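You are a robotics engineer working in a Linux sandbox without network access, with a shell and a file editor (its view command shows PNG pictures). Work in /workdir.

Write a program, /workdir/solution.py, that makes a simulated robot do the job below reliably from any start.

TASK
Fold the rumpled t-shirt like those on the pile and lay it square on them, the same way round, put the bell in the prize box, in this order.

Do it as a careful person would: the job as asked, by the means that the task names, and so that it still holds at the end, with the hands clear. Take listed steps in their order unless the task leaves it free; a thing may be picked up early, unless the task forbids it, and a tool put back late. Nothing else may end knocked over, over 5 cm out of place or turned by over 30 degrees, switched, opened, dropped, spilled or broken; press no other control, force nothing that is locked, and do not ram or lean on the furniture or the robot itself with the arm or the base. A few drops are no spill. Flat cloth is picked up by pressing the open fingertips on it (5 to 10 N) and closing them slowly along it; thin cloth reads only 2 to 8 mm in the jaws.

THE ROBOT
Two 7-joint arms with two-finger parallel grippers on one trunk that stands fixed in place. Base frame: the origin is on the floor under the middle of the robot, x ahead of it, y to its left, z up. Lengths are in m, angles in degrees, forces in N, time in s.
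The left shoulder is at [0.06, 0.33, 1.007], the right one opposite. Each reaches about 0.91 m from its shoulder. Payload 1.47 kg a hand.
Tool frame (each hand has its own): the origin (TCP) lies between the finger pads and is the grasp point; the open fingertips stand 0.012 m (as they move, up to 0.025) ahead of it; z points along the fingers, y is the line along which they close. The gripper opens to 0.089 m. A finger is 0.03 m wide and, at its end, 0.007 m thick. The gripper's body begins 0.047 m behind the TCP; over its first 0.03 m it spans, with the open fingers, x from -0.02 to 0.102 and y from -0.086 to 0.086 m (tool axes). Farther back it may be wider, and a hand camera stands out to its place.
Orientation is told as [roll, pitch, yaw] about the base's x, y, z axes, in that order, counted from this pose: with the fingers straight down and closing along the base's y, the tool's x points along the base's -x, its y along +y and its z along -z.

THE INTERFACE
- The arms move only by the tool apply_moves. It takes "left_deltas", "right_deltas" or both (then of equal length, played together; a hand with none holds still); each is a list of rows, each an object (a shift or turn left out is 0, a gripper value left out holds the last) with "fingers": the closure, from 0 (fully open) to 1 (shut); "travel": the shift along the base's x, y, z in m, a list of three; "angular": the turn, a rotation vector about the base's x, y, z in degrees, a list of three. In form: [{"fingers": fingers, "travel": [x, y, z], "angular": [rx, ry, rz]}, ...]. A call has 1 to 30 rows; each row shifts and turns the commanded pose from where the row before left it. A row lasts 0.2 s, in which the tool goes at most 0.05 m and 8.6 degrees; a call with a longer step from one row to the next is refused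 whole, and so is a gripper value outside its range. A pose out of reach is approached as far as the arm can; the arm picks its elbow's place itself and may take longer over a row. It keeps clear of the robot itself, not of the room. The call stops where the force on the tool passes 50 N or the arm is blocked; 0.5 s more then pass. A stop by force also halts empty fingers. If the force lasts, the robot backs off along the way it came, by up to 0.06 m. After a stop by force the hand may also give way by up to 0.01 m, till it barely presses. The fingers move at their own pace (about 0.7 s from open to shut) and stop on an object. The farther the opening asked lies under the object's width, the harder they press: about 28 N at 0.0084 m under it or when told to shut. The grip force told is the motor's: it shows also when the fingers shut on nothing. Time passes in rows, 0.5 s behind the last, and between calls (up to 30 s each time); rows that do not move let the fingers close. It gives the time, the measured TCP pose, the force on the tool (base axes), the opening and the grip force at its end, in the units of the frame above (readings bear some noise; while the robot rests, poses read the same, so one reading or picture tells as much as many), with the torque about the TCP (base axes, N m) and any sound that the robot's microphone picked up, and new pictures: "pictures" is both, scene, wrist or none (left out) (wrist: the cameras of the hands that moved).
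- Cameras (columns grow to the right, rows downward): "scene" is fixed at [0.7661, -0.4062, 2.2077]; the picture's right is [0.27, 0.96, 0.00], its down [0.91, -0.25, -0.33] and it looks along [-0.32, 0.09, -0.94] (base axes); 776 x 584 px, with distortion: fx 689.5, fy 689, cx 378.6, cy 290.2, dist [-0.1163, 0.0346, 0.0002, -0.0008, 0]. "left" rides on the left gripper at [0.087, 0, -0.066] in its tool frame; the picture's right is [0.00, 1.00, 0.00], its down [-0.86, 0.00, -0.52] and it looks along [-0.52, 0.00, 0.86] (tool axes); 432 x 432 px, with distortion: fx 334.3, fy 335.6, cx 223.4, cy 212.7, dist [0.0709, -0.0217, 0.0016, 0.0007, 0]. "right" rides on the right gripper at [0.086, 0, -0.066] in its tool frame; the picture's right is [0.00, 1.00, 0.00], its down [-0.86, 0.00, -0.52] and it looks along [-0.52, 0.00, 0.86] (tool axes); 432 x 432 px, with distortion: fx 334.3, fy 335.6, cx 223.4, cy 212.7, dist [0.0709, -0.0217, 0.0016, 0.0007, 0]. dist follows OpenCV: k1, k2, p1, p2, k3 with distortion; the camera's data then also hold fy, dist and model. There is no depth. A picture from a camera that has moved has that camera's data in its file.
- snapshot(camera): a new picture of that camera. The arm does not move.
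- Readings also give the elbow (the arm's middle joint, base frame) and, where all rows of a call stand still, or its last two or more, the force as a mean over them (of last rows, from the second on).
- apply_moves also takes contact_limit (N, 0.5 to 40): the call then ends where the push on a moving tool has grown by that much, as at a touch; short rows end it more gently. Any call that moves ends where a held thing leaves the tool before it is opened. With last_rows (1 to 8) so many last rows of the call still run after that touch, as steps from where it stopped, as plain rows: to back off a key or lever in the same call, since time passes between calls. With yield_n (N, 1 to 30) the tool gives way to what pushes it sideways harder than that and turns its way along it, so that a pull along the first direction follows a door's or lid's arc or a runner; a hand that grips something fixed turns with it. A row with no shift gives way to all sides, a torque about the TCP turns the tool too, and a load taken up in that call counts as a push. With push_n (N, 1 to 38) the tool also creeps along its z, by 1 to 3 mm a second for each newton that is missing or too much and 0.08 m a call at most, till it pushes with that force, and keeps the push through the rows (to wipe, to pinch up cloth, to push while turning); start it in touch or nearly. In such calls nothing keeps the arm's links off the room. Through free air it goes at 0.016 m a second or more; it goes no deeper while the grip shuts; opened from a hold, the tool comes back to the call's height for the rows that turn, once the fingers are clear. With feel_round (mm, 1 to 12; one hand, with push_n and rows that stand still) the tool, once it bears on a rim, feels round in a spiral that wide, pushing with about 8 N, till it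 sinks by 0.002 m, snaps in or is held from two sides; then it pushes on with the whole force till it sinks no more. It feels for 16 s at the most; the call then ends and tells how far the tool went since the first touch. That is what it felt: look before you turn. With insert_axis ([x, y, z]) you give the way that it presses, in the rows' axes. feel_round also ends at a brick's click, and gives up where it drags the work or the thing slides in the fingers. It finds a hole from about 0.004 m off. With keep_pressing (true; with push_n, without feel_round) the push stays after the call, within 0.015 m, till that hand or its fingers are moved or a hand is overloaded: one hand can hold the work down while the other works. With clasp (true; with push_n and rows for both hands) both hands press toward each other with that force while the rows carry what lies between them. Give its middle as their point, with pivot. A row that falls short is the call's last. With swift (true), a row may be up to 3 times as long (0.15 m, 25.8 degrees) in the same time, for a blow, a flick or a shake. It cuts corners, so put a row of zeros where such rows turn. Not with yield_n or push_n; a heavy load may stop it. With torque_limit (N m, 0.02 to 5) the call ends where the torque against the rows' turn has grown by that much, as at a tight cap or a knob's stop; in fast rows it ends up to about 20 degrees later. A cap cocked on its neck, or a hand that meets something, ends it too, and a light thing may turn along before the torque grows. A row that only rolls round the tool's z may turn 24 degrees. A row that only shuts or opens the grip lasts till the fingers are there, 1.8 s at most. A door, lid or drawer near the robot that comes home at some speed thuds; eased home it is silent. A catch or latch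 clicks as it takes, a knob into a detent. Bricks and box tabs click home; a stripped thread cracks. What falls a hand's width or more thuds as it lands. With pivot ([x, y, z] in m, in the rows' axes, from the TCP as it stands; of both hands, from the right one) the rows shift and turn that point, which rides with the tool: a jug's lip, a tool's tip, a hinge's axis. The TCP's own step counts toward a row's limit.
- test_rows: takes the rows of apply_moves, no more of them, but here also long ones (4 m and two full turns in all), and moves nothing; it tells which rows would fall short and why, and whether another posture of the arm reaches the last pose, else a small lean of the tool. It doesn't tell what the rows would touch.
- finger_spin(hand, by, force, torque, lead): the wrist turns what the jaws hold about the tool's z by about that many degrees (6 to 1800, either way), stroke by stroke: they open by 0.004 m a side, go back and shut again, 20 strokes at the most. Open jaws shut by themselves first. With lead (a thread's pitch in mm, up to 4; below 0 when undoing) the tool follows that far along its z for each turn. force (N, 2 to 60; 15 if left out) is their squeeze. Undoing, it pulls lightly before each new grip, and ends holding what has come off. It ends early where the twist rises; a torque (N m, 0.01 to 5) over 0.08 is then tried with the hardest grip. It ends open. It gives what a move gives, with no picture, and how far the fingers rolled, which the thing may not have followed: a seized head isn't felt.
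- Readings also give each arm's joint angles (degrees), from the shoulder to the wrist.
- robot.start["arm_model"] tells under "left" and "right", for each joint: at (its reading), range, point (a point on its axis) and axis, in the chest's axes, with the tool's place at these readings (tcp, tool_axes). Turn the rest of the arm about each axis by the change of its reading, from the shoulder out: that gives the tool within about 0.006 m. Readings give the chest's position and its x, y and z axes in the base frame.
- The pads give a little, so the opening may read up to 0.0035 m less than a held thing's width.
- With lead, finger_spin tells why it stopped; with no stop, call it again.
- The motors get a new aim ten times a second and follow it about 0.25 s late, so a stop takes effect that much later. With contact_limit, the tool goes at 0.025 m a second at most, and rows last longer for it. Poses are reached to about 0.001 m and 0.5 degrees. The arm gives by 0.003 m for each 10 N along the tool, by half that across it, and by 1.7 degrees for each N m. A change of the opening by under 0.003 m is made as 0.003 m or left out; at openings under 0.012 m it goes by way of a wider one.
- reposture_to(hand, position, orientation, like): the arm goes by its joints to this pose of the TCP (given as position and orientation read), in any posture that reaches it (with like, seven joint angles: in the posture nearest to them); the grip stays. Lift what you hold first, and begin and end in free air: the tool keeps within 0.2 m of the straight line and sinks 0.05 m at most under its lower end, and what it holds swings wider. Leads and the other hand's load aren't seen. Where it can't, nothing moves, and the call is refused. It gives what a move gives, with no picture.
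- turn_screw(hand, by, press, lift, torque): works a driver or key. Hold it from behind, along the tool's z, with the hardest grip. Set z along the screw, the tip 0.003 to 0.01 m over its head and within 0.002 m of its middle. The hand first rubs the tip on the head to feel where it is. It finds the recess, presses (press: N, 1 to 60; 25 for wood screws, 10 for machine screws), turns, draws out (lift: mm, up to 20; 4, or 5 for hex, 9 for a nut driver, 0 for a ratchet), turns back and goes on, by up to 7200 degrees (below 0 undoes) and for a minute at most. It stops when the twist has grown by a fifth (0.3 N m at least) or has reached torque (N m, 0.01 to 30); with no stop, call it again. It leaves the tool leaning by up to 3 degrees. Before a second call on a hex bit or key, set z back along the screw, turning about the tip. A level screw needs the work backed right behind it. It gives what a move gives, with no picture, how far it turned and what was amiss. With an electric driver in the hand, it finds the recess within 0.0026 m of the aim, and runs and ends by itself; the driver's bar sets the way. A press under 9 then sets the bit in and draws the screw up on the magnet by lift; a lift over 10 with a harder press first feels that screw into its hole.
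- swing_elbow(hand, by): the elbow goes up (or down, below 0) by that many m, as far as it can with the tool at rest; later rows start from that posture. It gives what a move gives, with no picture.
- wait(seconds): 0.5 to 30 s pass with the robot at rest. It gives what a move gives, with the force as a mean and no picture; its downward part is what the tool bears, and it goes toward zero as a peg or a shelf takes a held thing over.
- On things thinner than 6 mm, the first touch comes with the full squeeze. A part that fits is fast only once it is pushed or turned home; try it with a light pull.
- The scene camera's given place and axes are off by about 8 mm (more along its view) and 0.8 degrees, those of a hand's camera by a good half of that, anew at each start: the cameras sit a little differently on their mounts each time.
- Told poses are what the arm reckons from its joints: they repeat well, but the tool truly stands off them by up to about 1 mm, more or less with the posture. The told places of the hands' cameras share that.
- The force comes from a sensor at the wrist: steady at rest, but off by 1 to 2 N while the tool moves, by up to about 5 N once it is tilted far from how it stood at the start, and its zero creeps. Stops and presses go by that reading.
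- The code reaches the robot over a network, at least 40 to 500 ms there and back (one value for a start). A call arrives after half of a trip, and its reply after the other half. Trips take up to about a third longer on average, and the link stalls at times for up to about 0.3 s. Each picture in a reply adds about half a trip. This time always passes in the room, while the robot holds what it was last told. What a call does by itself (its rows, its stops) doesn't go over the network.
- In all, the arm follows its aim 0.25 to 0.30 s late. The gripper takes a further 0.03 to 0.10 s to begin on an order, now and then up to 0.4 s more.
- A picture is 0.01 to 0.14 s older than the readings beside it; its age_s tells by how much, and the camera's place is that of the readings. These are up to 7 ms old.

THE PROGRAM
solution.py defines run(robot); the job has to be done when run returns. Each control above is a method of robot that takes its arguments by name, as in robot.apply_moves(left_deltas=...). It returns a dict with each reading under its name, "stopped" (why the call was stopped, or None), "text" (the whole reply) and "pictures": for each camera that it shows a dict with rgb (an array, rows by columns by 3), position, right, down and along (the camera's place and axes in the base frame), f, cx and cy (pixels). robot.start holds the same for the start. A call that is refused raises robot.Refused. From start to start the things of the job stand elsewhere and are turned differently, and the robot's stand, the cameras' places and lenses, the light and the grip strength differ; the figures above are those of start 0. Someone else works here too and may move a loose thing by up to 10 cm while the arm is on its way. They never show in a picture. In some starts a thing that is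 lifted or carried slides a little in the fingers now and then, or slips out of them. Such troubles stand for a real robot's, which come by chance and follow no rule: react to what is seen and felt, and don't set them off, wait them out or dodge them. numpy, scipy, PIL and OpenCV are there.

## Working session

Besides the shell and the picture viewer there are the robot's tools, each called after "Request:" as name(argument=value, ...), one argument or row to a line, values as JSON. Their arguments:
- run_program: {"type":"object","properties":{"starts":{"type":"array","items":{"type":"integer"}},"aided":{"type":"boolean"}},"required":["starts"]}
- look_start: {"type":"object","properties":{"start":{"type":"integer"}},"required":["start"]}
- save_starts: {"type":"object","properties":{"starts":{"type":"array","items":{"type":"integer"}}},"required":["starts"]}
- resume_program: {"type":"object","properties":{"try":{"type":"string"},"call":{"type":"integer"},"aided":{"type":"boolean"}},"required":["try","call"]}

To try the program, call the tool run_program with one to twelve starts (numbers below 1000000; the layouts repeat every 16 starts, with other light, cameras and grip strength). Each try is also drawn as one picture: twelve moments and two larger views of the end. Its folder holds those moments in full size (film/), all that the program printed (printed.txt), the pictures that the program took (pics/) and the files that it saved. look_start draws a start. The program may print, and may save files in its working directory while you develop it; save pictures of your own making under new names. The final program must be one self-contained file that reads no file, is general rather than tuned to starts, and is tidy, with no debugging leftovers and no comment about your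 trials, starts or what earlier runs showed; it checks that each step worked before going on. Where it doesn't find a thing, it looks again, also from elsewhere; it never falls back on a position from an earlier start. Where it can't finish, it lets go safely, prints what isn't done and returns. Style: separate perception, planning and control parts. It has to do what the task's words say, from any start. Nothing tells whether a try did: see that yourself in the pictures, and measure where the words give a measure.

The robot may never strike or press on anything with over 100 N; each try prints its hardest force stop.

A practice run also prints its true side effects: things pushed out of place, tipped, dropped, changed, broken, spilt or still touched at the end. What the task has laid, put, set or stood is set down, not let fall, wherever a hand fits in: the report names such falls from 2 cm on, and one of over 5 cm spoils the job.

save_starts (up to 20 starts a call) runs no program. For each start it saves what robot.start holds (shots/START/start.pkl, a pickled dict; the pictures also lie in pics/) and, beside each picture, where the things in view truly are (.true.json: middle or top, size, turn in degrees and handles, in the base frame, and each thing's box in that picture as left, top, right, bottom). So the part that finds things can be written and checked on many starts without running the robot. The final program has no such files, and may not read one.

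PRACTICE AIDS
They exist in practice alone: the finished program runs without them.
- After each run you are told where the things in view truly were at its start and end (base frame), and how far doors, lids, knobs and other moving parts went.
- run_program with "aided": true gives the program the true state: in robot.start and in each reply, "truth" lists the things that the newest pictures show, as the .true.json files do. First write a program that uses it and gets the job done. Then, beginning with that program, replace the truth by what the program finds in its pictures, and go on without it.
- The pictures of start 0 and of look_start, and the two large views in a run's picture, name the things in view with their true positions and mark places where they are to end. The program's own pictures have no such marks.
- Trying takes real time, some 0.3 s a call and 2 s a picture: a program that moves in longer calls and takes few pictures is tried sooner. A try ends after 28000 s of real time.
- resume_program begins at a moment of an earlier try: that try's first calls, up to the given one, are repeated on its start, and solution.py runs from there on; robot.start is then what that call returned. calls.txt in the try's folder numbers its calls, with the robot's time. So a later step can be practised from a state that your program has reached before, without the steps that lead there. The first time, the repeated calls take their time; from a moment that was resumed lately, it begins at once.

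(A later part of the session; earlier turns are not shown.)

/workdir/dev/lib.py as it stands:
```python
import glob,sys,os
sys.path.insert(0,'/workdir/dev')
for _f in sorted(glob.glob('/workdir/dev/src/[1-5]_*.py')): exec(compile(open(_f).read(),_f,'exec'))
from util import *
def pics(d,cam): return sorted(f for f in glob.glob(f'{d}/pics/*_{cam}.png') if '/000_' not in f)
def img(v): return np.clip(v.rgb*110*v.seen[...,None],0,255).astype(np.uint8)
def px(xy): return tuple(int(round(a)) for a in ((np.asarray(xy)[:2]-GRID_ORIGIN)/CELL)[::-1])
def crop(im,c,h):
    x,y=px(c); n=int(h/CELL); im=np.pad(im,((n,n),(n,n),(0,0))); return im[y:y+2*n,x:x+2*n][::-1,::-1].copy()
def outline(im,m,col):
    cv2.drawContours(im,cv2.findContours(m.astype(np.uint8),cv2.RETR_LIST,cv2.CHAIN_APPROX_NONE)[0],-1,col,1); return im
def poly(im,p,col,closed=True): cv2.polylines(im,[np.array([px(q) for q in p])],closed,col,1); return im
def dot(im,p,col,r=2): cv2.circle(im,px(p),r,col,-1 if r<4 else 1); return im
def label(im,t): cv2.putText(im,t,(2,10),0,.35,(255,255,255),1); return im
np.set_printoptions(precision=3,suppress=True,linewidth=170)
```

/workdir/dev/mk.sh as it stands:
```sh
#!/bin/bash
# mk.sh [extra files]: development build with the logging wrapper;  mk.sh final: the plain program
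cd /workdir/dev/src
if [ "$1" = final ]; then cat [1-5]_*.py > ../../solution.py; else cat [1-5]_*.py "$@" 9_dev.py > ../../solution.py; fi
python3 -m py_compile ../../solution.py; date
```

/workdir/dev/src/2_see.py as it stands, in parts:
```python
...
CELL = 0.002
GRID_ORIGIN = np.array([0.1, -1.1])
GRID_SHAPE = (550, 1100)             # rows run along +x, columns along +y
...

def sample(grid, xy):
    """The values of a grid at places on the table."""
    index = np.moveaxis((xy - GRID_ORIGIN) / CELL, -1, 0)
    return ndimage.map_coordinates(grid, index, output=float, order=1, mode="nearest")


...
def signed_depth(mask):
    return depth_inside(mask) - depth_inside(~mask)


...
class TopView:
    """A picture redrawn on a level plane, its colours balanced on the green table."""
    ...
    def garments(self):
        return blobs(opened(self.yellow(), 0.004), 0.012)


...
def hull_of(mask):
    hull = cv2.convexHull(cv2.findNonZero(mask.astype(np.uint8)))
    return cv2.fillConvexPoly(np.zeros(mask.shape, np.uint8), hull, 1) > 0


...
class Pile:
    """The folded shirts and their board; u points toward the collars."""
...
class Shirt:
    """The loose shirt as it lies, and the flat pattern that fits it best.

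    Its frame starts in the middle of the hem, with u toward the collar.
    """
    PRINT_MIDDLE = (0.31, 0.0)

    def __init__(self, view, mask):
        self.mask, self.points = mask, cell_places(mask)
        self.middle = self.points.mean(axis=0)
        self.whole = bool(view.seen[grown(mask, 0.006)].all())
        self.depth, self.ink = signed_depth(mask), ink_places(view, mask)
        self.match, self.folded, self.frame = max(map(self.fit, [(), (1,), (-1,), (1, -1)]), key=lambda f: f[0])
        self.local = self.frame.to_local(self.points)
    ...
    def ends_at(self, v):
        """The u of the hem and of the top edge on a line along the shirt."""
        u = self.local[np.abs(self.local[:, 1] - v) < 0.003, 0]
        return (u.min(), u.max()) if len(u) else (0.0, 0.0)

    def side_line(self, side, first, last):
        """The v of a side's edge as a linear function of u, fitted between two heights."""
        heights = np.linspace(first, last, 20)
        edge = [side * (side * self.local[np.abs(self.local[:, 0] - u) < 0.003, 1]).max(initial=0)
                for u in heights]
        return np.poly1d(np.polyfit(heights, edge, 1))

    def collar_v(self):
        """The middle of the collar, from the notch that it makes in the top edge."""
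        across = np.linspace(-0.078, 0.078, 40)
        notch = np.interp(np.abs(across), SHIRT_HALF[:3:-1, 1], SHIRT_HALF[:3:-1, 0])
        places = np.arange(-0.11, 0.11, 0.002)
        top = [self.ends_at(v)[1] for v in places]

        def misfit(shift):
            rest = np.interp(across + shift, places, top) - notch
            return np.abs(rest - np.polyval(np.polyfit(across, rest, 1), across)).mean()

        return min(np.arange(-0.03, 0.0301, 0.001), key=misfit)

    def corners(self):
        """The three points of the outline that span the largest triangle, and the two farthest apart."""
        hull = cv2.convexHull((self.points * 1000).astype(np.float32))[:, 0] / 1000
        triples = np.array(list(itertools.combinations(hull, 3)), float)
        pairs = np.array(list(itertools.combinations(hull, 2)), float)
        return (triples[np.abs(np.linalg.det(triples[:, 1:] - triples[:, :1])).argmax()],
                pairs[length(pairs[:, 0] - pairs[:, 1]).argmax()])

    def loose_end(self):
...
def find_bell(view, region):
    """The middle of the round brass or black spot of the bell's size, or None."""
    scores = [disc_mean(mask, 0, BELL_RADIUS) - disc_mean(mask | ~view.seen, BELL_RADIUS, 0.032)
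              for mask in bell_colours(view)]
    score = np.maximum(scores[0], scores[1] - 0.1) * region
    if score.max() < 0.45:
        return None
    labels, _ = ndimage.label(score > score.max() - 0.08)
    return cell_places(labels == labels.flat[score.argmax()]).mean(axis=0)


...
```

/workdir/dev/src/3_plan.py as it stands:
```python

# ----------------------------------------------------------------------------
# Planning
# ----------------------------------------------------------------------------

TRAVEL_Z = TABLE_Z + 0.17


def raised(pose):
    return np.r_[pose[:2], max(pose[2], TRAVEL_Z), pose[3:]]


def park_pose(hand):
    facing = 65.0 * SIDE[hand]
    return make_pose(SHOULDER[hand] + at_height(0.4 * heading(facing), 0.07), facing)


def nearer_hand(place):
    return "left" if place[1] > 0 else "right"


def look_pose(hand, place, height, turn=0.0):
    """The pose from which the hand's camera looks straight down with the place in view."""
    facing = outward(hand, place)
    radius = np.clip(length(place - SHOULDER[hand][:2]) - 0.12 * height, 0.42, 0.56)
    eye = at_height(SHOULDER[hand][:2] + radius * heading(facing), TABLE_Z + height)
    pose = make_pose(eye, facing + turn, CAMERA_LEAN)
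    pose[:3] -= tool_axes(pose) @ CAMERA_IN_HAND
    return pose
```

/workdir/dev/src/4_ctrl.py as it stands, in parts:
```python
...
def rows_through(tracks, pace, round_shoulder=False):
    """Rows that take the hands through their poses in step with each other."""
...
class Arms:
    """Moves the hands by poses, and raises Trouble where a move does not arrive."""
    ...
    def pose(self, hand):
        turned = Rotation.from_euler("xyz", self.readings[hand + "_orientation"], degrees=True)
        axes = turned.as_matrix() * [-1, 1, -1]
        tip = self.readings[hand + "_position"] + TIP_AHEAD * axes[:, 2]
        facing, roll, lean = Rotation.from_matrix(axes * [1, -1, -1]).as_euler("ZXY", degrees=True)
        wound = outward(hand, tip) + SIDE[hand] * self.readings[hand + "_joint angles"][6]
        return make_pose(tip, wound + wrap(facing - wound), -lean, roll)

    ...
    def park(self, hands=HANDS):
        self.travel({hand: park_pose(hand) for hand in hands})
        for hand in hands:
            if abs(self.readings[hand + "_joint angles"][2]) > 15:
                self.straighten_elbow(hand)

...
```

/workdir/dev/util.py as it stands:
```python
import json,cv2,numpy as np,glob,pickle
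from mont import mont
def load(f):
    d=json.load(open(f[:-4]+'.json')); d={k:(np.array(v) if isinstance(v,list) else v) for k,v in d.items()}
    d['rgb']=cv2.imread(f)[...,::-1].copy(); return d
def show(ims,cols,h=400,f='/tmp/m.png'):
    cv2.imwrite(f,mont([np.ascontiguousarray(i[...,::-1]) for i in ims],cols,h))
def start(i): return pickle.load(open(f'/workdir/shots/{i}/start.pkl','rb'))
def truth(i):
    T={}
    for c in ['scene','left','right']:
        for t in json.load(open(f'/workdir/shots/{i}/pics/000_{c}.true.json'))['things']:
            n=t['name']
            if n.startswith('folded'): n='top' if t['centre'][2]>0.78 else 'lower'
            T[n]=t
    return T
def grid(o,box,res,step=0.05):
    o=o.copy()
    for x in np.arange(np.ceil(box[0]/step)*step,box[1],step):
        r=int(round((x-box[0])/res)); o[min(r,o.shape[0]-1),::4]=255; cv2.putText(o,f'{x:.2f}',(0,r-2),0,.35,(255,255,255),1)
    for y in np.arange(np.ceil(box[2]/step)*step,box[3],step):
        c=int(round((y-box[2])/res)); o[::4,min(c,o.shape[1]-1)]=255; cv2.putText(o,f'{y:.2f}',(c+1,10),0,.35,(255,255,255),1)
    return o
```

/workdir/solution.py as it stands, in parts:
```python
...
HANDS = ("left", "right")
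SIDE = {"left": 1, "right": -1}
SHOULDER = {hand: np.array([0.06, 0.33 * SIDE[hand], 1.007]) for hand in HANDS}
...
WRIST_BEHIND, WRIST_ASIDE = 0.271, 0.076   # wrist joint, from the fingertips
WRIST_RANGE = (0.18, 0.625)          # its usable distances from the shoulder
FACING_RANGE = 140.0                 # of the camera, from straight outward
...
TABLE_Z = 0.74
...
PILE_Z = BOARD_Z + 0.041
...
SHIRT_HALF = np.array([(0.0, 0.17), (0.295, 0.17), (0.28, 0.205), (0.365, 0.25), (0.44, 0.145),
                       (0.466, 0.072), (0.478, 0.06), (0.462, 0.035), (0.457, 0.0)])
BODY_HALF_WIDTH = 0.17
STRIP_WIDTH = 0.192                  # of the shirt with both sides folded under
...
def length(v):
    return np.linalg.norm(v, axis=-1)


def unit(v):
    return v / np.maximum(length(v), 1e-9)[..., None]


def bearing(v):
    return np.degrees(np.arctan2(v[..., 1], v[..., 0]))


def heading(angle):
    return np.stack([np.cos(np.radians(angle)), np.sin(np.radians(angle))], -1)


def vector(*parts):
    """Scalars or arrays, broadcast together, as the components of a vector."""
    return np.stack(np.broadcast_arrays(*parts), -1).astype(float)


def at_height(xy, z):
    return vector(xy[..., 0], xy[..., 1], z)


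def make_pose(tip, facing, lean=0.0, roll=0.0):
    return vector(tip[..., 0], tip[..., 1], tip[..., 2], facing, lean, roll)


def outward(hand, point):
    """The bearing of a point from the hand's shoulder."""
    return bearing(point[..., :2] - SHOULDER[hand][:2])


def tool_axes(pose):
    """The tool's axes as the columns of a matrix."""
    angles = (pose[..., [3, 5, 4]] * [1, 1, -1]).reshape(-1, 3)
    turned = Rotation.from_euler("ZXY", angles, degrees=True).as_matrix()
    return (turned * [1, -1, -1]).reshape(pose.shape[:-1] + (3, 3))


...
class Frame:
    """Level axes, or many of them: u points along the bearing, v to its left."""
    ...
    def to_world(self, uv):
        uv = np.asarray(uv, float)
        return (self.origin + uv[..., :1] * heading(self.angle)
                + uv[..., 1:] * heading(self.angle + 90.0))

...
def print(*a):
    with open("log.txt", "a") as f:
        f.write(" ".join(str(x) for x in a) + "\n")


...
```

View /tmp/m.png

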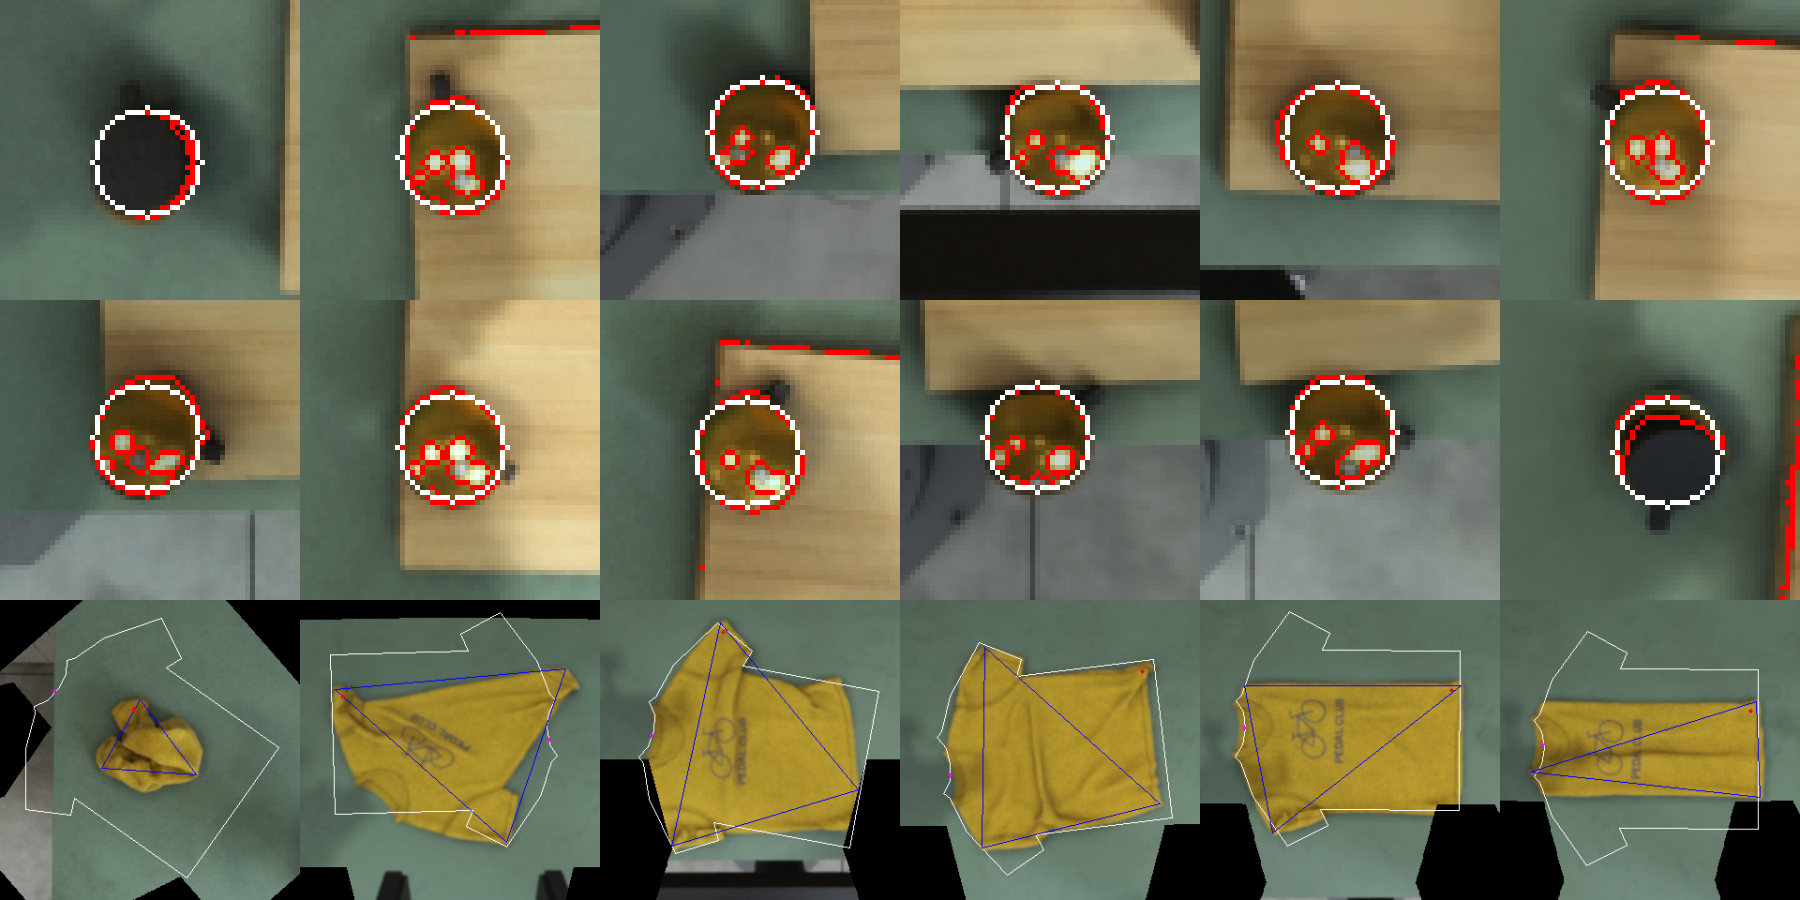

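```bash
cd /workdir/dev/src
python3 - <<'E'
s=open('2_see.py').read()
s=s.replace('''"""The three points of the outline that span the largest triangle, and the two farthest apart."""
        hull = cv2.convexHull((self.points * 1000).astype(np.float32))[:, 0] / 1000
        triples = np.array(list(itertools.combinations(hull, 3)), float)
        pairs = np.array(list(itertools.combinations(hull, 2)), float)
        return (triples[np.abs(np.linalg.det(triples[:, 1:] - triples[:, :1])).argmax()],
                pairs[length(pairs[:, 0] - pairs[:, 1]).argmax()])
''','''"""So many points of the outline, as far from each other as can be."""
        hull = cv2.convexHull((self.points * 1000).astype(np.float32))[:, 0] / 1000
        sets = np.array(list(itertools.combinations(hull, count)), float)
        return sets[length(sets - np.roll(sets, 1, axis=1)).prod(axis=1).argmax()]
''').replace("def corners(self):","def corners(self, count):")
s=s.replace("np.arange(-0.11, 0.11, 0.002)","np.arange(-0.12, 0.12, 0.002)").replace("np.arange(-0.03, 0.0301, 0.001)","np.linspace(-0.04, 0.04, 81)").replace("score.max() < 0.45","score.max() < 0.55").replace("PRINT_MIDDLE = (0.31, 0.0)","PRINT_MIDDLE = (0.3, 0.0)")
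open('2_see.py','w').write(s)
s=open('3_plan.py').read()
s+='''
def reach_cone(hand, tip):
    """The way from the shoulder to the tip, and the least and greatest angle of the fingers to it."""
    offset = tip - SHOULDER[hand]
    distance, link = length(offset), np.hypot(WRIST_BEHIND, WRIST_ASIDE)
    near, far = ((distance ** 2 + link ** 2 - limit ** 2) / (2 * distance * link) for limit in WRIST_RANGE)
    bend = np.arctan2(WRIST_ASIDE, WRIST_BEHIND)
    least, most = (np.where(cos < 1, bend + np.arccos(np.clip(cos, -1, 1)), 0.0) for cos in (near, far))
    return unit(offset), least, most


def tilted_into_reach(hand, poses):
    """The poses, tilted as little as their reach asks for, and by how many degrees."""
    way, least, most = reach_cone(hand, poses[..., :3])
    fingers = tool_axes(poses)[..., 2]
    cos = np.sum(fingers * way, axis=-1)
    angle = np.clip(np.arccos(np.clip(cos, -1, 1)), least, most)
    new = way * np.cos(angle)[..., None] + unit(fingers - way * cos[..., None]) * np.sin(angle)[..., None]
    ahead, aside = (np.sum(new[..., :2] * heading(poses[..., 3] + turn), axis=-1) for turn in (0, 90))
    lean, roll = np.degrees([np.arcsin(np.clip(ahead, -1, 1)), np.arctan2(aside, -new[..., 2])])
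    tilt = np.degrees(np.arccos(np.clip(np.sum(new * fingers, axis=-1), -1, 1)))
    return make_pose(poses, poses[..., 3], lean, roll), np.where(most > 0, tilt, OUT_OF_REACH)


def leant_into_reach(hand, poses):
    """As tilted_into_reach, but so that the two fingertips stay level."""
    way, least, most = reach_cone(hand, poses[..., None, :3])
    leans = np.arange(-18.0, 43.0, 2.0)
    fingers = at_height(heading(poses[..., 3:4]) * np.sin(np.radians(leans))[:, None], -np.cos(np.radians(leans)))
    angle = np.arccos(np.clip(np.sum(fingers * way, axis=-1), -1, 1))
    lacking = np.abs(angle - np.clip(angle, least, most))
    tilt = np.where(lacking > 0, OUT_OF_REACH * (1 + lacking), np.abs(leans - poses[..., 4:5]))
    return make_pose(poses, poses[..., 3], leans[tilt.argmin(axis=-1)]), tilt.min(axis=-1)


def arm_balls(hand, poses):
    """The centres of balls that stand for the hand, its camera, the wrist and the forearm."""
    in_hand = np.array([(0, 0, -0.09), (0.06, 0, -0.1), (0, 0, -0.18), (0, 0, -WRIST_BEHIND)])
    axes = tool_axes(poses)
    balls = poses[..., None, :3] + in_hand @ np.swapaxes(axes, -1, -2)
    back, fingers = SHOULDER[hand] - balls[..., -1, :], axes[..., 2]
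    wrist = balls[..., -1, :] + WRIST_ASIDE * unit(back - fingers * np.sum(back * fingers, -1, keepdims=True))
    rise = np.sqrt(np.maximum(0.325 ** 2 - length(wrist - SHOULDER[hand]) ** 2 / 4, 0))
    elbow = (wrist + SHOULDER[hand]) / 2 + vector(0, 0, rise)
    return np.concatenate([balls, np.linspace(wrist, elbow, 4, axis=-2)], axis=-2).astype(np.float32)


def crowding(left_balls, right_balls):
    """The cost of the two arms coming close to each other."""
    radii = np.array([0.045, 0.045, 0.05, 0.065, 0.07, 0.07, 0.07, 0.08], np.float32)
    gaps = length(left_balls[..., :, None, :] - right_balls[..., None, :, :]) - radii[:, None] - radii
    return (np.maximum(0.045 - gaps.min(axis=(-1, -2)), 0) / 0.015) ** 2


@dataclass
class Hold:
    """The poses of the hands from the pinch to letting go, for one or many candidates."""
    tracks: dict
    cost: np.ndarray

    def __getitem__(self, index):
        return Hold({hand: track[index] for hand, track in self.tracks.items()}, self.cost[index])


def orient_hand(hand, tips, facing, lean, roll):
    """A hand's poses along tracks of its tips, and what they cost."""
    facing = np.unwrap(facing, period=360)
    facing = facing - 360 * np.round((facing - outward(hand, tips)).mean(axis=-1, keepdims=True) / 360)
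    wanted = make_pose(tips, facing, lean, roll)
    pinch, pinch_tilt = leant_into_reach(hand, wanted[:, :1])
    wanted[..., 4] = pinch[..., 4]
    carried, tilt = tilted_into_reach(hand, wanted[:, 1:])
    wound = np.abs(facing - outward(hand, tips)).max(axis=-1)
    camera_low = np.maximum(-20 - carried[:, -1, 4], 0)
    cost = ((pinch_tilt[:, 0] / 45) ** 2 + (tilt.max(axis=-1) / 70) ** 2 + (tilt[:, -1] / 35) ** 2
            + (wound / FACING_RANGE) ** 12 + camera_low)
    return np.concatenate([pinch, carried], axis=1), cost


def plan_hold(tips, twists=(0, 180), close=False, trail=0.0):
    """The best poses for tracks of fingertips, given as (candidate, step, xyz) for each hand.

    A twist is the camera's bearing from the line between the hands: at 0 and 180
    the pinched pleat runs along that line. Hands that work close together lean
    their wrists apart. With trail, the fingers tilt away from the robot.
    """
    if len(tips) == 1:
        (hand, track), = tips.items()
        line = outward(hand, track)
    else:
        line = bearing(tips["right"] - tips["left"])
    options = {hand: [] for hand in tips}
    for (hand, track), twist in itertools.product(tips.items(), twists):
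        along = np.cos(np.radians(twist))
        lean = close * (30.0 if along * SIDE[hand] > 0 else -12.0)
        poses, cost = orient_hand(hand, track, line + twist, lean, np.multiply(trail, along))
        options[hand].append((poses, cost + 0.3 * (1 - along ** 2), arm_balls(hand, poses)))
    pairings = list(itertools.product(*options.values()))
    costs = np.array([sum(option[1] for option in pairing) for pairing in pairings])
    if len(tips) == 2:
        costs += [crowding(one[2], other[2]).max(axis=-1) for one, other in pairings]
    best, each = costs.argmin(axis=0), np.arange(costs.shape[1])
    return Hold({hand: np.array([pairing[i][0] for pairing in pairings])[best, each]
                 for i, hand in enumerate(tips)}, costs.min(axis=0))


def outline_points(corners, spacing=0.04):
    corners = np.asarray(corners, float)
    return np.concatenate([np.linspace(a, b, int(length(b - a) / spacing) + 1, endpoint=False)
                           for a, b in zip(corners, np.roll(corners, -1, axis=0))])


def rectangle(size):
    return np.asarray(size) / 2 * [(1, 1), (1, -1), (-1, -1), (-1, 1)]


def cramping(room, sites, corners):
    """The cost of an outline, laid at each site, coming near things or the table's edge."""
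    gaps = sample(room, sites[:, None].to_world(outline_points(corners)))
    return (np.maximum(0.025 - gaps.min(axis=-1), 0) / 0.025) ** 2


def all_sites(angles, spacing):
    x, y, angle = np.meshgrid(np.arange(0.24, 0.9, spacing), np.arange(-0.6, 0.7, spacing), angles)
    return Frame(vector(x.ravel(), y.ravel()), angle.ravel())


def off_middle(sites, uv):
    """A slight cost that keeps the work where both hands reach it easily."""
    return (length(sites.to_world(uv) - [0.5, 0.0]) / 0.3) ** 2


def laying_track(grip, sites, end, travel, hang, floor=TABLE_Z):
    """Fingertip places that lift cloth at the grip and lay it down trailing behind the hand.

    The end of the way and its direction are given in the sites' frames.
    """
    steps = [(hang + 0.035, hang + 0.02), (0.045, 0.04), (0.0, 0.012)]
    down = [at_height(sites.to_world(np.subtract(end, np.multiply(travel, back))), floor + up)
            for back, up in steps]
    pinch = at_height(grip, TABLE_Z) + np.zeros_like(down[0])
    return np.stack([pinch, pinch + (down[0] - pinch) * [0.15, 0.15, 0.7], *down], axis=-2)


def by_hand(points):
    return dict(zip(HANDS, sorted(points, key=lambda point: -point[1])))


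def plan_lay(grips, hang, half_width, travel, room):
    """Hang the shirt from one or two grips, and lay it on free table toward about that bearing."""
    sites = all_sites(travel + np.arange(-45, 46, 15), 0.025)
    corners = [(0.02, half_width), (0.02, -half_width), (-0.85 * hang, -half_width), (-hang, 0),
               (-0.85 * hang, half_width)]
    cost = cramping(room, sites, corners) + off_middle(sites, (-hang / 2, 0)) + ((sites.angle - travel) / 45) ** 2
    likely = np.argsort(cost)[:400]
    if len(grips) == 2:
        aside = np.sign(heading(travel)[0]) * length(grips["left"] - grips["right"]) / 2
    else:
        aside = 0.0
    tips = {hand: laying_track(grip, sites[likely], (0, SIDE[hand] * aside), (1, 0), hang)
            for hand, grip in grips.items()}
    holds = plan_hold(tips, twists=range(0, 360, 60) if aside else (0,))
    return holds[np.argmin(holds.cost + cost[likely])]


def side_corners(shirt):
    """A hem corner and the sleeve's tip on the same side, where the outline shows such a pair."""
    corners = shirt.corners(3)
    sides = length(corners - np.roll(corners, 1, axis=0))
    shortest, middle, _ = np.sort(sides)
    if 0.32 < shortest < 0.44 and middle > 0.42:
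        return corners[[sides.argmin(), sides.argmin() - 1]]
    return None


def first_crease_grips(shirt, side):
    """Where to pinch a flat shirt for a side fold: at the hem and at the shoulder."""
    hem_v = shirt.side_line(side, 0.05, 0.2)(0.03) - side * (BODY_HALF_WIDTH - STRIP_WIDTH / 2)
    return crease_grips(shirt, hem_v, shirt.collar_v() + side * STRIP_WIDTH / 2)


def second_crease_grips(shirt):
    side = -shirt.folded[0]
    fold = shirt.side_line(-side, 0.03, 0.42)
    return crease_grips(shirt, *fold(CREASE_ENDS) + side * STRIP_WIDTH)


def crease_grips(shirt, hem_v, shoulder_v):
    return shirt.frame.to_world([(shirt.ends_at(hem_v)[0] + EDGE_BITE, hem_v),
                                 (shirt.ends_at(shoulder_v)[1] - EDGE_BITE, shoulder_v)])


def half_fold_grips(shirt):
    """Where to pinch the strip across its middle, by the side of it."""
    hem, top = shirt.ends_at(0.0)[0], shirt.local[:, 0].max()
    u = (hem + top) / 2
    return {side: shirt.frame.to_world((u, shirt.side_line(side, u - 0.06, u + 0.06)(u) - side * HALF_FOLD_BITE))
            for side in (1, -1)}


def plan_second_crease(grips, out):
    """Lift the open side by its fold line until the flap hangs free, and lay it back."""
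    steps = np.array([(0.0, 0.0), (0.135 + PLEAT, 0.155), (0.035 + PLEAT, 0.031), (PLEAT, 0.009)])
    return plan_hold({hand: at_height(grip[:, None] - steps[:, :1] * out[:, None], TABLE_Z + steps[:, 1])
                      for hand, grip in grips.items()})


def plan_half_fold(grips, piles, size):
    """Lift the strip by its middle and lay it on the pile, drawing the fold away from the collar."""
    half_span = length(grips[1] - grips[-1]).mean() / 2
    tips = {}
    for hand in HANDS:
        side = int(SIDE[hand] * np.sign(heading(piles.angle)[0, 0]))
        end = (-size[0] / 2 + PLEAT, side * half_span)
        track = laying_track(grips[side], piles, end, (-1, 0), size[0], PILE_Z + 0.008)
        track[:, 1] = at_height(track[:, 0], track[:, 2, 2])
        tips[hand] = track
    return plan_hold(tips, close=True, trail=[0, 0, 40, 40, 40])


def plan_pile_shift(pile):
    """How far along y the pile has to slide for both hands to work over it."""
    shifts = -np.sign(pile.frame.origin[1]) * np.r_[0, np.arange(0.04, 0.6, 0.02)]
    piles = Frame(pile.frame.origin + vector(0, shifts), pile.frame.angle + 0 * shifts)
    grips = {side: Frame(np.array([0.5, 0.0]), pile.frame.angle).to_world((0, side * 0.06)) for side in (1, -1)}
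    cost = plan_half_fold(grips, piles, pile.size).cost
    return shifts[np.argmin(cost + 2.0 * np.abs(shifts) + 0.15 * (shifts != 0))]


def plan_first_crease(shirt, pile, free):
    """Fold the nearer side under, laying the shirt where the later folds can be made too."""
    side = 1 if heading(shirt.frame.angle + 90)[0] < 0 else -1
    points = first_crease_grips(shirt, side)
    hands = HANDS if points[0, 1] > points[1, 1] else HANDS[::-1]
    slid = vector(0, plan_pile_shift(pile))
    board = cell_mask(Frame(pile.board.origin + slid, pile.board.angle).to_world(rectangle(pile.board_size)))
    swept = hull_of(board | cell_mask(pile.board.to_world(rectangle(pile.board_size))))

    half = STRIP_WIDTH / 2
    sites = all_sites(shirt.frame.angle // 15 * 15 + np.arange(-120, 136, 15), 0.02)
    spread = np.r_[SHIRT_HALF[:7] * [1, -side], [(0.48, side * half), (0, side * half)]]
    cost = (cramping(signed_depth(free), sites, spread) + off_middle(sites, (0.24, 0))
            + cramping(signed_depth(~swept), sites, rectangle((0.52, STRIP_WIDTH + 0.04)) + [0.24, 0])
            + cramping(signed_depth(~swept), sites, rectangle((0.06, 0.34)) + [0.24, 0]))
    likely = np.argsort(cost)[:2500]
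    sites = sites[likely]

    first = plan_hold({hand: laying_track(point, sites, (u, side * (half - PLEAT)), (0, side), 0.34)
                       for hand, point, u in zip(hands, points, CREASE_ENDS)})
    second = plan_second_crease({hand: sites.to_world((u, -side * half)) for hand, u in zip(hands, CREASE_ENDS)},
                                heading(sites.angle - side * 90))
    piles = Frame(pile.frame.origin + slid + 0 * sites.origin, pile.frame.angle + 0 * sites.angle)
    last = plan_half_fold({s: sites.to_world((0.24, s * (half - HALF_FOLD_BITE))) for s in (1, -1)},
                          piles, pile.size)
    best = np.argmin(cost[likely] + first.cost + second.cost + last.cost)
    DEBUG.update(site=sites[best], slid=slid, costs=[c[best] for c in (cost[likely], first.cost, second.cost, last.cost)], holds=(first[best], second[best], last[best]))  # DEV
    return first[best]

'''
s=s.replace('''TRAVEL_Z = TABLE_Z + 0.17
''','''TRAVEL_Z = TABLE_Z + 0.17
OUT_OF_REACH = 500.0                 # stands in for the tilt where none would do
PLEAT = 0.018                        # cloth drawn in from either side by a pinch on a fold line
EDGE_BITE = 0.016                    # from the hem or the shoulder to such a pinch
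HALF_FOLD_BITE = 0.036               # from the strip's sides to the pinches across its middle
CREASE_ENDS = (0.012, 0.452)         # u of the hands along a taut side fold
DEBUG = {}  # DEV
''')
open('3_plan.py','w').write(s)
s=open('2_see.py').read()
s=s.replace('''def sample(grid, xy):''','''def cell_mask(corners):
    outline = np.round((corners - GRID_ORIGIN) / CELL)[:, ::-1].astype(np.int32)
    return cv2.fillPoly(np.zeros(GRID_SHAPE, np.uint8), [outline], 1) > 0


def sample(grid, xy):''')
open('2_see.py','w').write(s)
E
sed -i 's#cat \[1-5\]_\*.py > ../../solution.py#cat [1-5]_*.py | grep -v "\# DEV" > ../../solution.py#' ../mk.sh
cat > ../plantest.py <<'E'
exec(open('/workdir/dev/lib.py').read())
import time
LAY={0:(.554,-.728,2),1:(.6,-.35,0),2:(.607,-.656,1),3:(.548,-.402,3),4:(.554,-.111,6),5:(.545,-.489,4),6:(.555,-.64,2),7:(.656,-.419,-1),8:(.6,-.55,0),9:(.555,-.314,5),10:(.647,-.306,3),11:(.547,-.365,4),12:(.601,-.248,0),13:(.646,-.409,4),14:(.651,-.323,3),15:(.604,-.245,1)}
def fmt(H): return ' | '.join(h[0]+' '+' '.join(f'({t[k,0]:.2f},{t[k,1]:.2f};{t[k,3]:.0f},{t[k,4]:.0f},{t[k,5]:.0f})' for k in (0,len(t)-3,-1)) for h,t in sorted(H.tracks.items()))+f' c={H.cost:.2f}'
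v=TopView(load('/workdir/runs/006_start3/pics/052_left.png'),TABLE_Z+.008); S=Shirt(v,v.garments()[0]); S0=S.frame
ims=[]; ALL={}
for i in map(int,sys.argv[2:] or LAY):
    x,y,a=LAY[i]; xf=x-.335
    B=Frame(np.array([x,y]),a); P=Pile(Frame(B.origin-[.006,.003],a),np.array([.238,.212]),B,np.array([.255,.243]))
    free=cell_mask(np.array([(xf,-1.1),(xf,y+.92),(xf+.8,y+.92),(xf+.8,-1.1)]))&~cell_mask(B.to_world(rectangle(P.board_size)))&~cell_mask(np.array([(xf,y-.1),(xf,y+.24),(xf+.17,y+.2),(xf+.17,y-.1)]))
    room=signed_depth(free); t=time.time()
    H1=plan_lay({'left':np.array([x+.23,y+.75])},.56,.13,90,room); e=H1.tracks['left'][-1,:2]; d=unit(e-H1.tracks['left'][-2,:2])
    H2=plan_lay(by_hand([e,e-.52*d]),.36,.27,0,room); l,r=H2.tracks['left'][-1,:2],H2.tracks['right'][-1,:2]; F=Frame(l,bearing(r-l)).to_world((.34,-.34))
    H3=plan_lay(dict(left=F,right=r),.49,.26,180,room); l,r=H3.tracks['left'][-1,:2],H3.tracks['right'][-1,:2]
    ang=bearing(l-r)-10; S.frame=Frame(Frame(r,ang).to_world((-.015,-.16)),ang)
    H4=plan_first_crease(S,P,free)
    print(i,LAY[i],'slid',DEBUG['slid'][1].round(2),'site',DEBUG['site'].to_world((.24,0)),DEBUG['site'].angle,np.array([H.cost for H in (H1,H2,H3)]),np.array(DEBUG['costs']),round(time.time()-t,1))
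    ALL[i]=[H.tracks for H in (H1,H2,H3,*DEBUG['holds'])]
    if sys.argv[1]=='v':
        for H in (H1,H2,H3,*DEBUG['holds']): print('    ',fmt(H))
    im=np.dstack([free*np.uint8(70)]*3)
    for H,c in ((H1,(255,0,0)),(H2,(0,255,0)),(H3,(90,90,255))):
        for tr in H.tracks.values(): poly(im,tr[2:],c,False); dot(im,tr[-1],c)
    poly(im,DEBUG['site'].to_world(rectangle((.48,.19))+[.24,0]),(255,255,0)); poly(im,B.to_world(rectangle(P.board_size))+DEBUG['slid'],(255,255,255))
    ims.append(label(crop(im,(.62,0),.7)[130:-90],str(i)))
pickle.dump(ALL,open('/tmp/holds.pkl','wb'))
show(ims,4,260)
E
python3 ../plantest.py q || rm /tmp/m.png
```

```text
0 (0.554, -0.728, 2) slid 0.4 site [0.492 0.022] 15.0 [1.019 0.004 0.984] [0.108 1.191 0.097 0.079] 1.7
1 (0.6, -0.35, 0) slid 0.08 site [0.42 0.14] 90.0 [0.309 0.033 1.655] [0.294 0.119 0.003 0.266] 1.6
2 (0.607, -0.656, 1) slid 0.4 site [0.532 0.102] 15.0 [0.693 0.005 1.32 ] [0.757 0.859 0.097 0.102] 1.6
3 (0.548, -0.402, 3) slid 0.06 site [0.42 0.08] 90.0 [0.328 0.01  1.236] [0.142 0.098 0.003 0.046] 1.6
4 (0.554, -0.111, 6) slid 0.0 site [0.48 0.4 ] 0.0 [0.216 0.118 2.089] [1.797 3.943 6.072 1.202] 1.6
5 (0.545, -0.489, 4) slid 0.14 site [0.42 0.06] 90.0 [0.274 0.021 1.085] [0.111 0.09  0.002 0.041] 1.6
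6 (0.555, -0.64, 2) slid 0.32 site [0.47 0.03] 45.0 [0.605 0.004 0.966] [0.234 0.642 0.    0.025] 1.7
7 (0.656, -0.419, -1) slid 0.24 site [0.52  0.148] 60.0 [0.602 0.004 2.311] [2.331 0.474 0.    0.123] 1.6
8 (0.6, -0.55, 0) slid 0.28 site [0.53 0.11] 45.0 [0.38  0.007 1.32 ] [0.144 0.784 0.002 0.064] 1.7
9 (0.555, -0.314, 5) slid 0.0 site [0.46  0.148] 60.0 [0.242 0.005 1.245] [0.261 0.241 0.    0.022] 1.6
10 (0.647, -0.306, 3) slid 0.08 site [0.52  0.168] 60.0 [0.571 0.046 2.063] [0.847 0.455 0.    0.822] 1.6
11 (0.547, -0.365, 4) slid 0.0 site [0.442 0.092] 75.0 [0.363 0.006 1.278] [0.138 0.147 0.001 0.109] 1.7
12 (0.601, -0.248, 0) slid 0.0 site [0.528 0.24 ] 30.0 [0.322 0.108 2.359] [1.111 0.457 0.002 0.114] 1.7
13 (0.646, -0.409, 4) slid 0.18 site [0.44 0.16] 90.0 [0.469 0.004 1.841] [0.595 0.184 0.003 0.624] 1.7
14 (0.651, -0.323, 3) slid 0.1 site [0.52  0.148] 60.0 [0.553 0.004 2.324] [1.383 0.469 0.    0.138] 1.7
15 (0.604, -0.245, 1) slid 0.0 site [0.528 0.24 ] 30.0 [0.322 0.108 2.359] [1.226 0.457 0.002 0.111] 1.7
```

View /tmp/m.png

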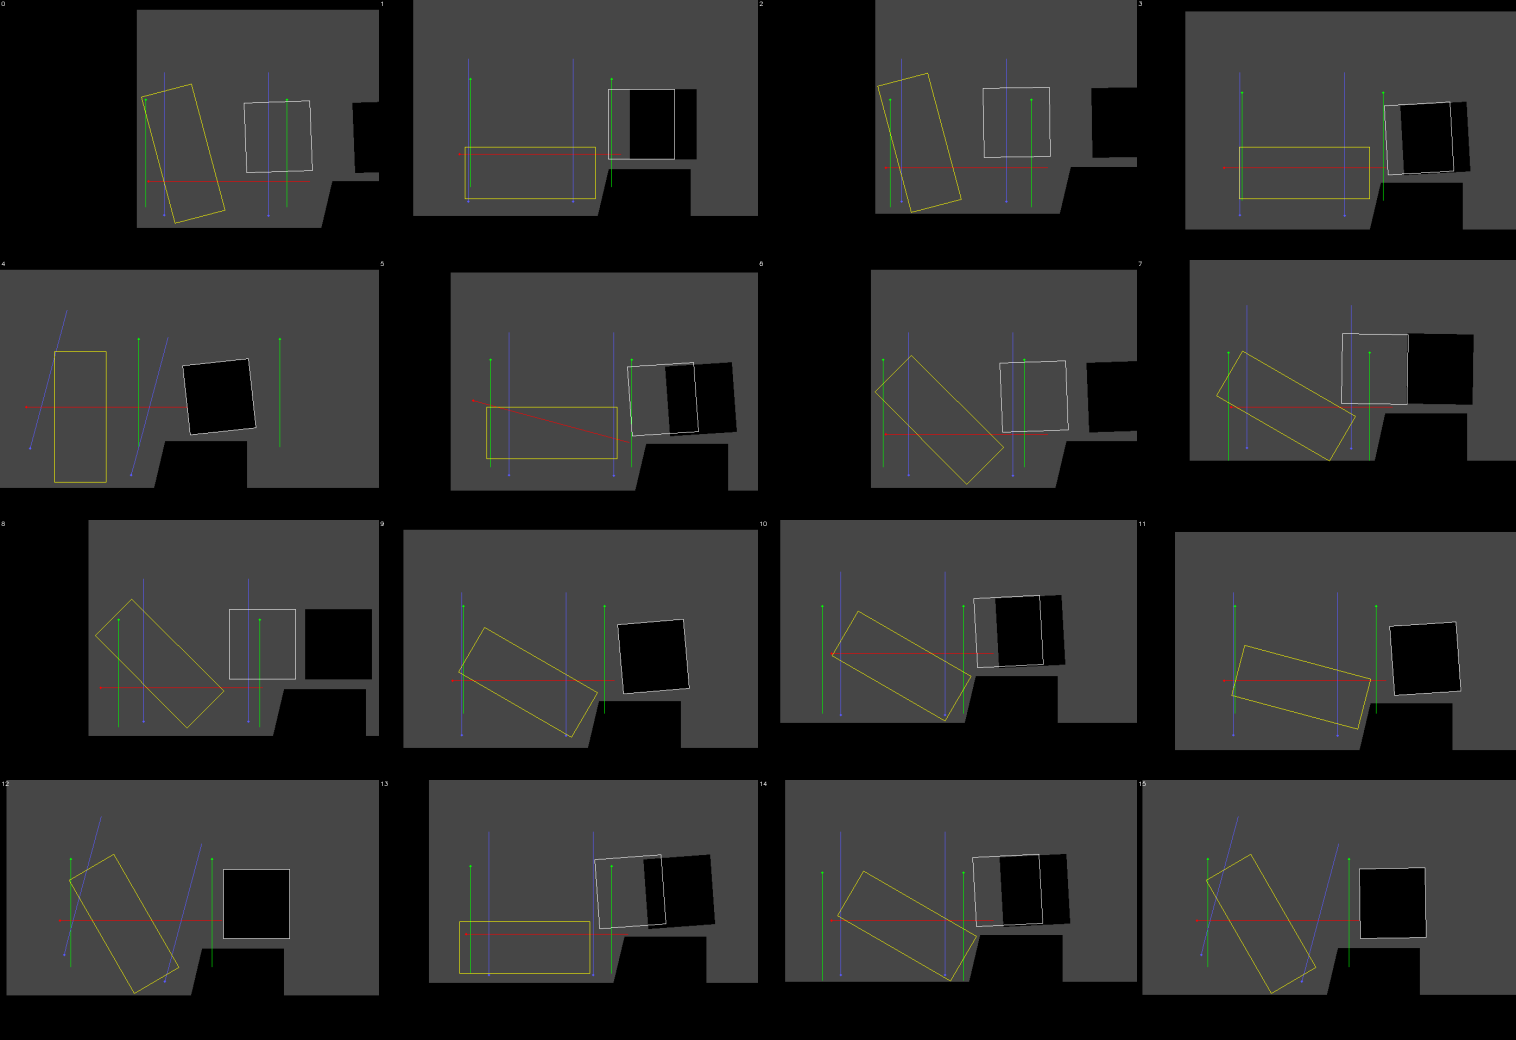

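```bash
cd /workdir/dev/src
python3 - <<'E'
s=open('3_plan.py').read()
a=s.index('def outline_points'); b=s.index('def rectangle')
s=s[:a]+'''def covering_points(corners, spacing=0.04):
    """Points along an outline, and along a smaller copy inside it."""
    corners = np.asarray(corners, float)
    rim = np.concatenate([np.linspace(a, b, int(length(b - a) / spacing) + 1, endpoint=False)
                          for a, b in zip(corners, np.roll(corners, -1, axis=0))])
    return np.r_[rim, (rim[::2] + rim.mean(axis=0)) / 2]


'''+s[b:]
s=s.replace("outline_points(corners)))\n    return (np.maximum(0.025 - gaps.min(axis=-1), 0) / 0.025) ** 2","covering_points(corners)))\n    return (np.maximum(0.025 - gaps.min(axis=-1), 0) / 0.02) ** 3")
a=s.index('def plan_first_crease')
s=s[:a]+'''def plan_first_crease(shirt, side, pile, free):
    """Fold one side under, laying the shirt where the later folds can be made too."""
    points = first_crease_grips(shirt, side)
    hands = HANDS if points[0, 1] > points[1, 1] else HANDS[::-1]
    slid = vector(0, plan_pile_shift(pile))
    board = pile.board.to_world(rectangle(pile.board_size))
    off_board = signed_depth(~hull_of(cell_mask(board) | cell_mask(board + slid)))

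    half = STRIP_WIDTH / 2
    sites = all_sites(shirt.frame.angle // 15 * 15 + np.arange(-105, 121, 15), 0.02)
    spread = np.r_[SHIRT_HALF[:7] * [1, -side], [(0.48, side * half), (0, side * half)]]
    cost = (cramping(signed_depth(free), sites, spread) + off_middle(sites, (0.24, 0))
            + cramping(off_board, sites, rectangle((0.52, STRIP_WIDTH + 0.04)) + [0.24, 0])
            + cramping(off_board, sites, rectangle((0.06, 0.34)) + [0.24, 0]))
    likely = np.argsort(cost)[:4000]
    sites = sites[likely]

    first = plan_hold({hand: laying_track(point, sites, (u, side * (half - PLEAT)), (0, side), 0.34)
                       for hand, point, u in zip(hands, points, CREASE_ENDS)})
    second = plan_second_crease({hand: sites.to_world((u, -side * half)) for hand, u in zip(hands, CREASE_ENDS)},
                                heading(sites.angle - side * 90))
    piles = Frame(pile.frame.origin + slid + 0 * sites.origin, pile.frame.angle + 0 * sites.angle)
    last = plan_half_fold({s: sites.to_world((0.24, s * (half - HALF_FOLD_BITE))) for s in (1, -1)},
                          piles, pile.size)
    total = cost[likely] + first.cost + second.cost + last.cost
    best = total.argmin(); DEBUG[side] = dict(total=total[best], site=sites[best], slid=slid, costs=[c[best] for c in (cost[likely], first.cost, second.cost, last.cost)], holds=(first[best], second[best], last[best]))  # DEV
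    return Hold(first.tracks, total)[total.argmin()]

'''
open('3_plan.py','w').write(s)
s=open('../plantest.py').read()
s=s.replace("H4=plan_first_crease(S,P,free)","[plan_first_crease(S,sd,P,free) for sd in (1,-1)]; sd=min((1,-1),key=lambda k:DEBUG[k]['total']-.5*k); DEBUG.update(DEBUG[sd]); print(sd,round(DEBUG[1]['total'],1),round(DEBUG[-1]['total'],1),end=' ')")
open('../plantest.py','w').write(s)
E
python3 ../plantest.py q || rm /tmp/m.png
python3 - <<'E'
import pickle,numpy as np
A=pickle.load(open('/tmp/holds.pkl','rb'))
D={i:[{h:np.round(t,3).tolist() for h,t in H.items()} for H in A[i]] for i in (0,2,3,4,7,10,11,12,13)}
open('/tmp/x2.py','w').write('''
D=%r
def run(robot):
    A = Arms(robot)
    A.park()
    def test(tag, tr):
        rows = rows_through({h: [A.pose(h), *t] for h, t in tr.items()}, (0.3, 50))
        try:
            r = robot._r.test_rows(**{h + "_deltas": v for h, v in rows.items()})
            if "every row" not in r["text"]: print(tag, len(next(iter(rows.values()))), r["text"][:420])
        except robot.Refused as e: print(tag, "refused", e)
    for i, Hs in D.items():
        for k, H in enumerate(Hs):
            test((i, k), {h: [raised(np.array(t[0])), *np.array(t)] for h, t in H.items()})
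    for r in (0.17, 0.19, 0.21, 0.24):
        for f, l in ((0, 0), (90, 0), (0, -12)):
            p = np.array([0.06 + r, -0.3, 0.745, f, l, 0]); test(("near", r, f, l), {"right": [np.array([.4,-.33,.92,f,0,0]), raised(p), p]})
    for r in (0.71, 0.715, 0.72, 0.725):
        p = np.r_[SHOULDER["right"][:2] + r * heading(-47), 0.737, -90, 0, 0]; test(("far", r), {"right": [p + [-.05, .05, .1, 0, 0, 0], p]})
''' % D)
E
../mk.sh /tmp/x2.py
```

```text
1 1.4 29.6 0 (0.554, -0.728, 2) slid 0.4 site [0.492 0.022] 15.0 [1.019 0.004 0.984] [0.069 1.191 0.097 0.079] 4.1
1 0.7 0.7 1 (0.6, -0.35, 0) slid 0.08 site [0.462 0.152] 75.0 [0.309 0.023 1.655] [0.304 0.196 0.001 0.17 ] 3.8
1 2.2 35.7 2 (0.607, -0.656, 1) slid 0.4 site [0.532 0.102] 15.0 [0.693 0.004 1.32 ] [1.104 0.859 0.097 0.102] 3.9
1 0.3 0.1 3 (0.548, -0.402, 3) slid 0.06 site [0.42 0.08] 90.0 [0.328 0.01  1.236] [0.142 0.098 0.003 0.046] 4.1
1 13.0 17.9 4 (0.554, -0.111, 6) slid 0.0 site [0.48 0.4 ] 0.0 [0.216 0.416 2.152] [1.786 3.943 6.072 1.202] 3.9
1 0.2 0.1 5 (0.545, -0.489, 4) slid 0.14 site [0.42 0.06] 90.0 [0.274 0.021 1.085] [0.111 0.09  0.002 0.041] 4.4
1 0.9 1.9 6 (0.555, -0.64, 2) slid 0.32 site [0.47 0.03] 45.0 [0.605 0.004 0.966] [0.189 0.642 0.    0.025] 4.0
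1 5.1 11.7 7 (0.656, -0.419, -1) slid 0.24 site [0.52  0.148] 60.0 [0.602 0.004 2.311] [4.475 0.474 0.    0.123] 4.1
1 1.0 0.7 8 (0.6, -0.55, 0) slid 0.28 site [0.53 0.11] 45.0 [0.38  0.007 1.32 ] [0.144 0.784 0.002 0.064] 3.7
1 0.5 0.2 9 (0.555, -0.314, 5) slid 0.0 site [0.46  0.148] 60.0 [0.242 0.005 1.245] [0.261 0.241 0.    0.022] 4.0
1 2.3 7.4 10 (0.647, -0.306, 3) slid 0.08 site [0.52  0.168] 60.0 [0.571 0.004 2.324] [1.064 0.455 0.    0.822] 3.9
1 0.4 0.2 11 (0.547, -0.365, 4) slid 0.0 site [0.442 0.092] 75.0 [0.363 0.006 1.278] [0.132 0.147 0.001 0.109] 4.0
1 1.8 5.5 12 (0.601, -0.248, 0) slid 0.0 site [0.528 0.24 ] 30.0 [0.322 0.108 2.359] [1.263 0.457 0.002 0.114] 3.8
1 1.4 5.0 13 (0.646, -0.409, 4) slid 0.18 site [0.44 0.16] 90.0 [0.469 0.004 1.841] [0.599 0.184 0.003 0.624] 4.1
1 2.6 6.6 14 (0.651, -0.323, 3) slid 0.1 site [0.44 0.18] 90.0 [0.553 0.004 2.324] [0.4   0.196 0.002 1.959] 4.2
1 2.1 5.8 15 (0.604, -0.245, 1) slid 0.0 site [0.528 0.24 ] 30.0 [0.322 0.156 2.364] [1.506 0.457 0.002 0.111] 4.0
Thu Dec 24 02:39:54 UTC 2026
```

Request:
run_program(
  starts=[3],
  aided=true,
)

```text
start 3: the program ran to its end; ended at 31 s after 73 calls; force stops 0; side effects: none; picture: runs/014_start3/film.png
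truly, at the start (base frame, m): yellow t-shirt middle [0.567, 0.306, 0.775], its own corners (two of the hem, then the upper outer ends) [[0.521, 0.259, 0.741], [0.549, 0.323, 0.741], [0.669, 0.341, 0.741], [0.604, 0.281, 0.741]], the middle of its top edge [0.59, 0.292, 0.816], 17% lying open; bell middle [0.231, -0.294, 0.756], turned 121.0 degrees; club box top [0.323, -0.421, 0.761], turned -89.0 degrees; prize board middle [0.322, -0.358, 0.748], turned -89.0 degrees; folded yellow t-shirt middle [0.542, -0.405, 0.788], turned -86.0 degrees; folded yellow t-shirt middle [0.554, -0.398, 0.767], turned -89.0 degrees; prize box middle [0.323, -0.421, 0.774], turned -89.0 degrees; t-shirt board middle [0.548, -0.402, 0.748], turned -87.0 degrees; red reflector middle [0.334, -0.466, 0.772], turned -3.0 degrees
truly, at the end (base frame, m): yellow t-shirt middle [0.567, 0.306, 0.775], its own corners (two of the hem, then the upper outer ends) [[0.521, 0.259, 0.741], [0.549, 0.323, 0.741], [0.669, 0.341, 0.741], [0.604, 0.281, 0.741]], the middle of its top edge [0.59, 0.292, 0.816], 17% lying open; bell middle [0.231, -0.294, 0.756], turned 121.0 degrees; club box top [0.323, -0.421, 0.761], turned -89.0 degrees; red reflector middle [0.334, -0.466, 0.772], turned -3.0 degrees; prize box middle [0.323, -0.421, 0.774], turned -89.0 degrees
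```

```bash
cd /workdir; cat runs/014_start3/log.txt | tail -n +3 | cut -c1-400
```

```text
  [3] park>straighten_elbow t=8 rt=2 | r [0.23,-0.692,1.077] [-65,0,0] w=88.7 F=[0.1,0.0,0.0] q=[-60,-15,-4,110,-1,84,1] 
('near', 0.17, 0, 0) 4 right hand would fall short: row 4 (row 4: the arm would meet the robot's body; short by 0.006 m and 0.0 degrees; another posture of the arm reaches the last pose)
('near', 0.17, 90, 0) 6 right hand would fall short: row 6 (row 6: joint 4 at its end (1 is at the shoulder); short by 0.008 m and 0.0 degrees; another posture of the arm reaches the last pose)
END real 48
```

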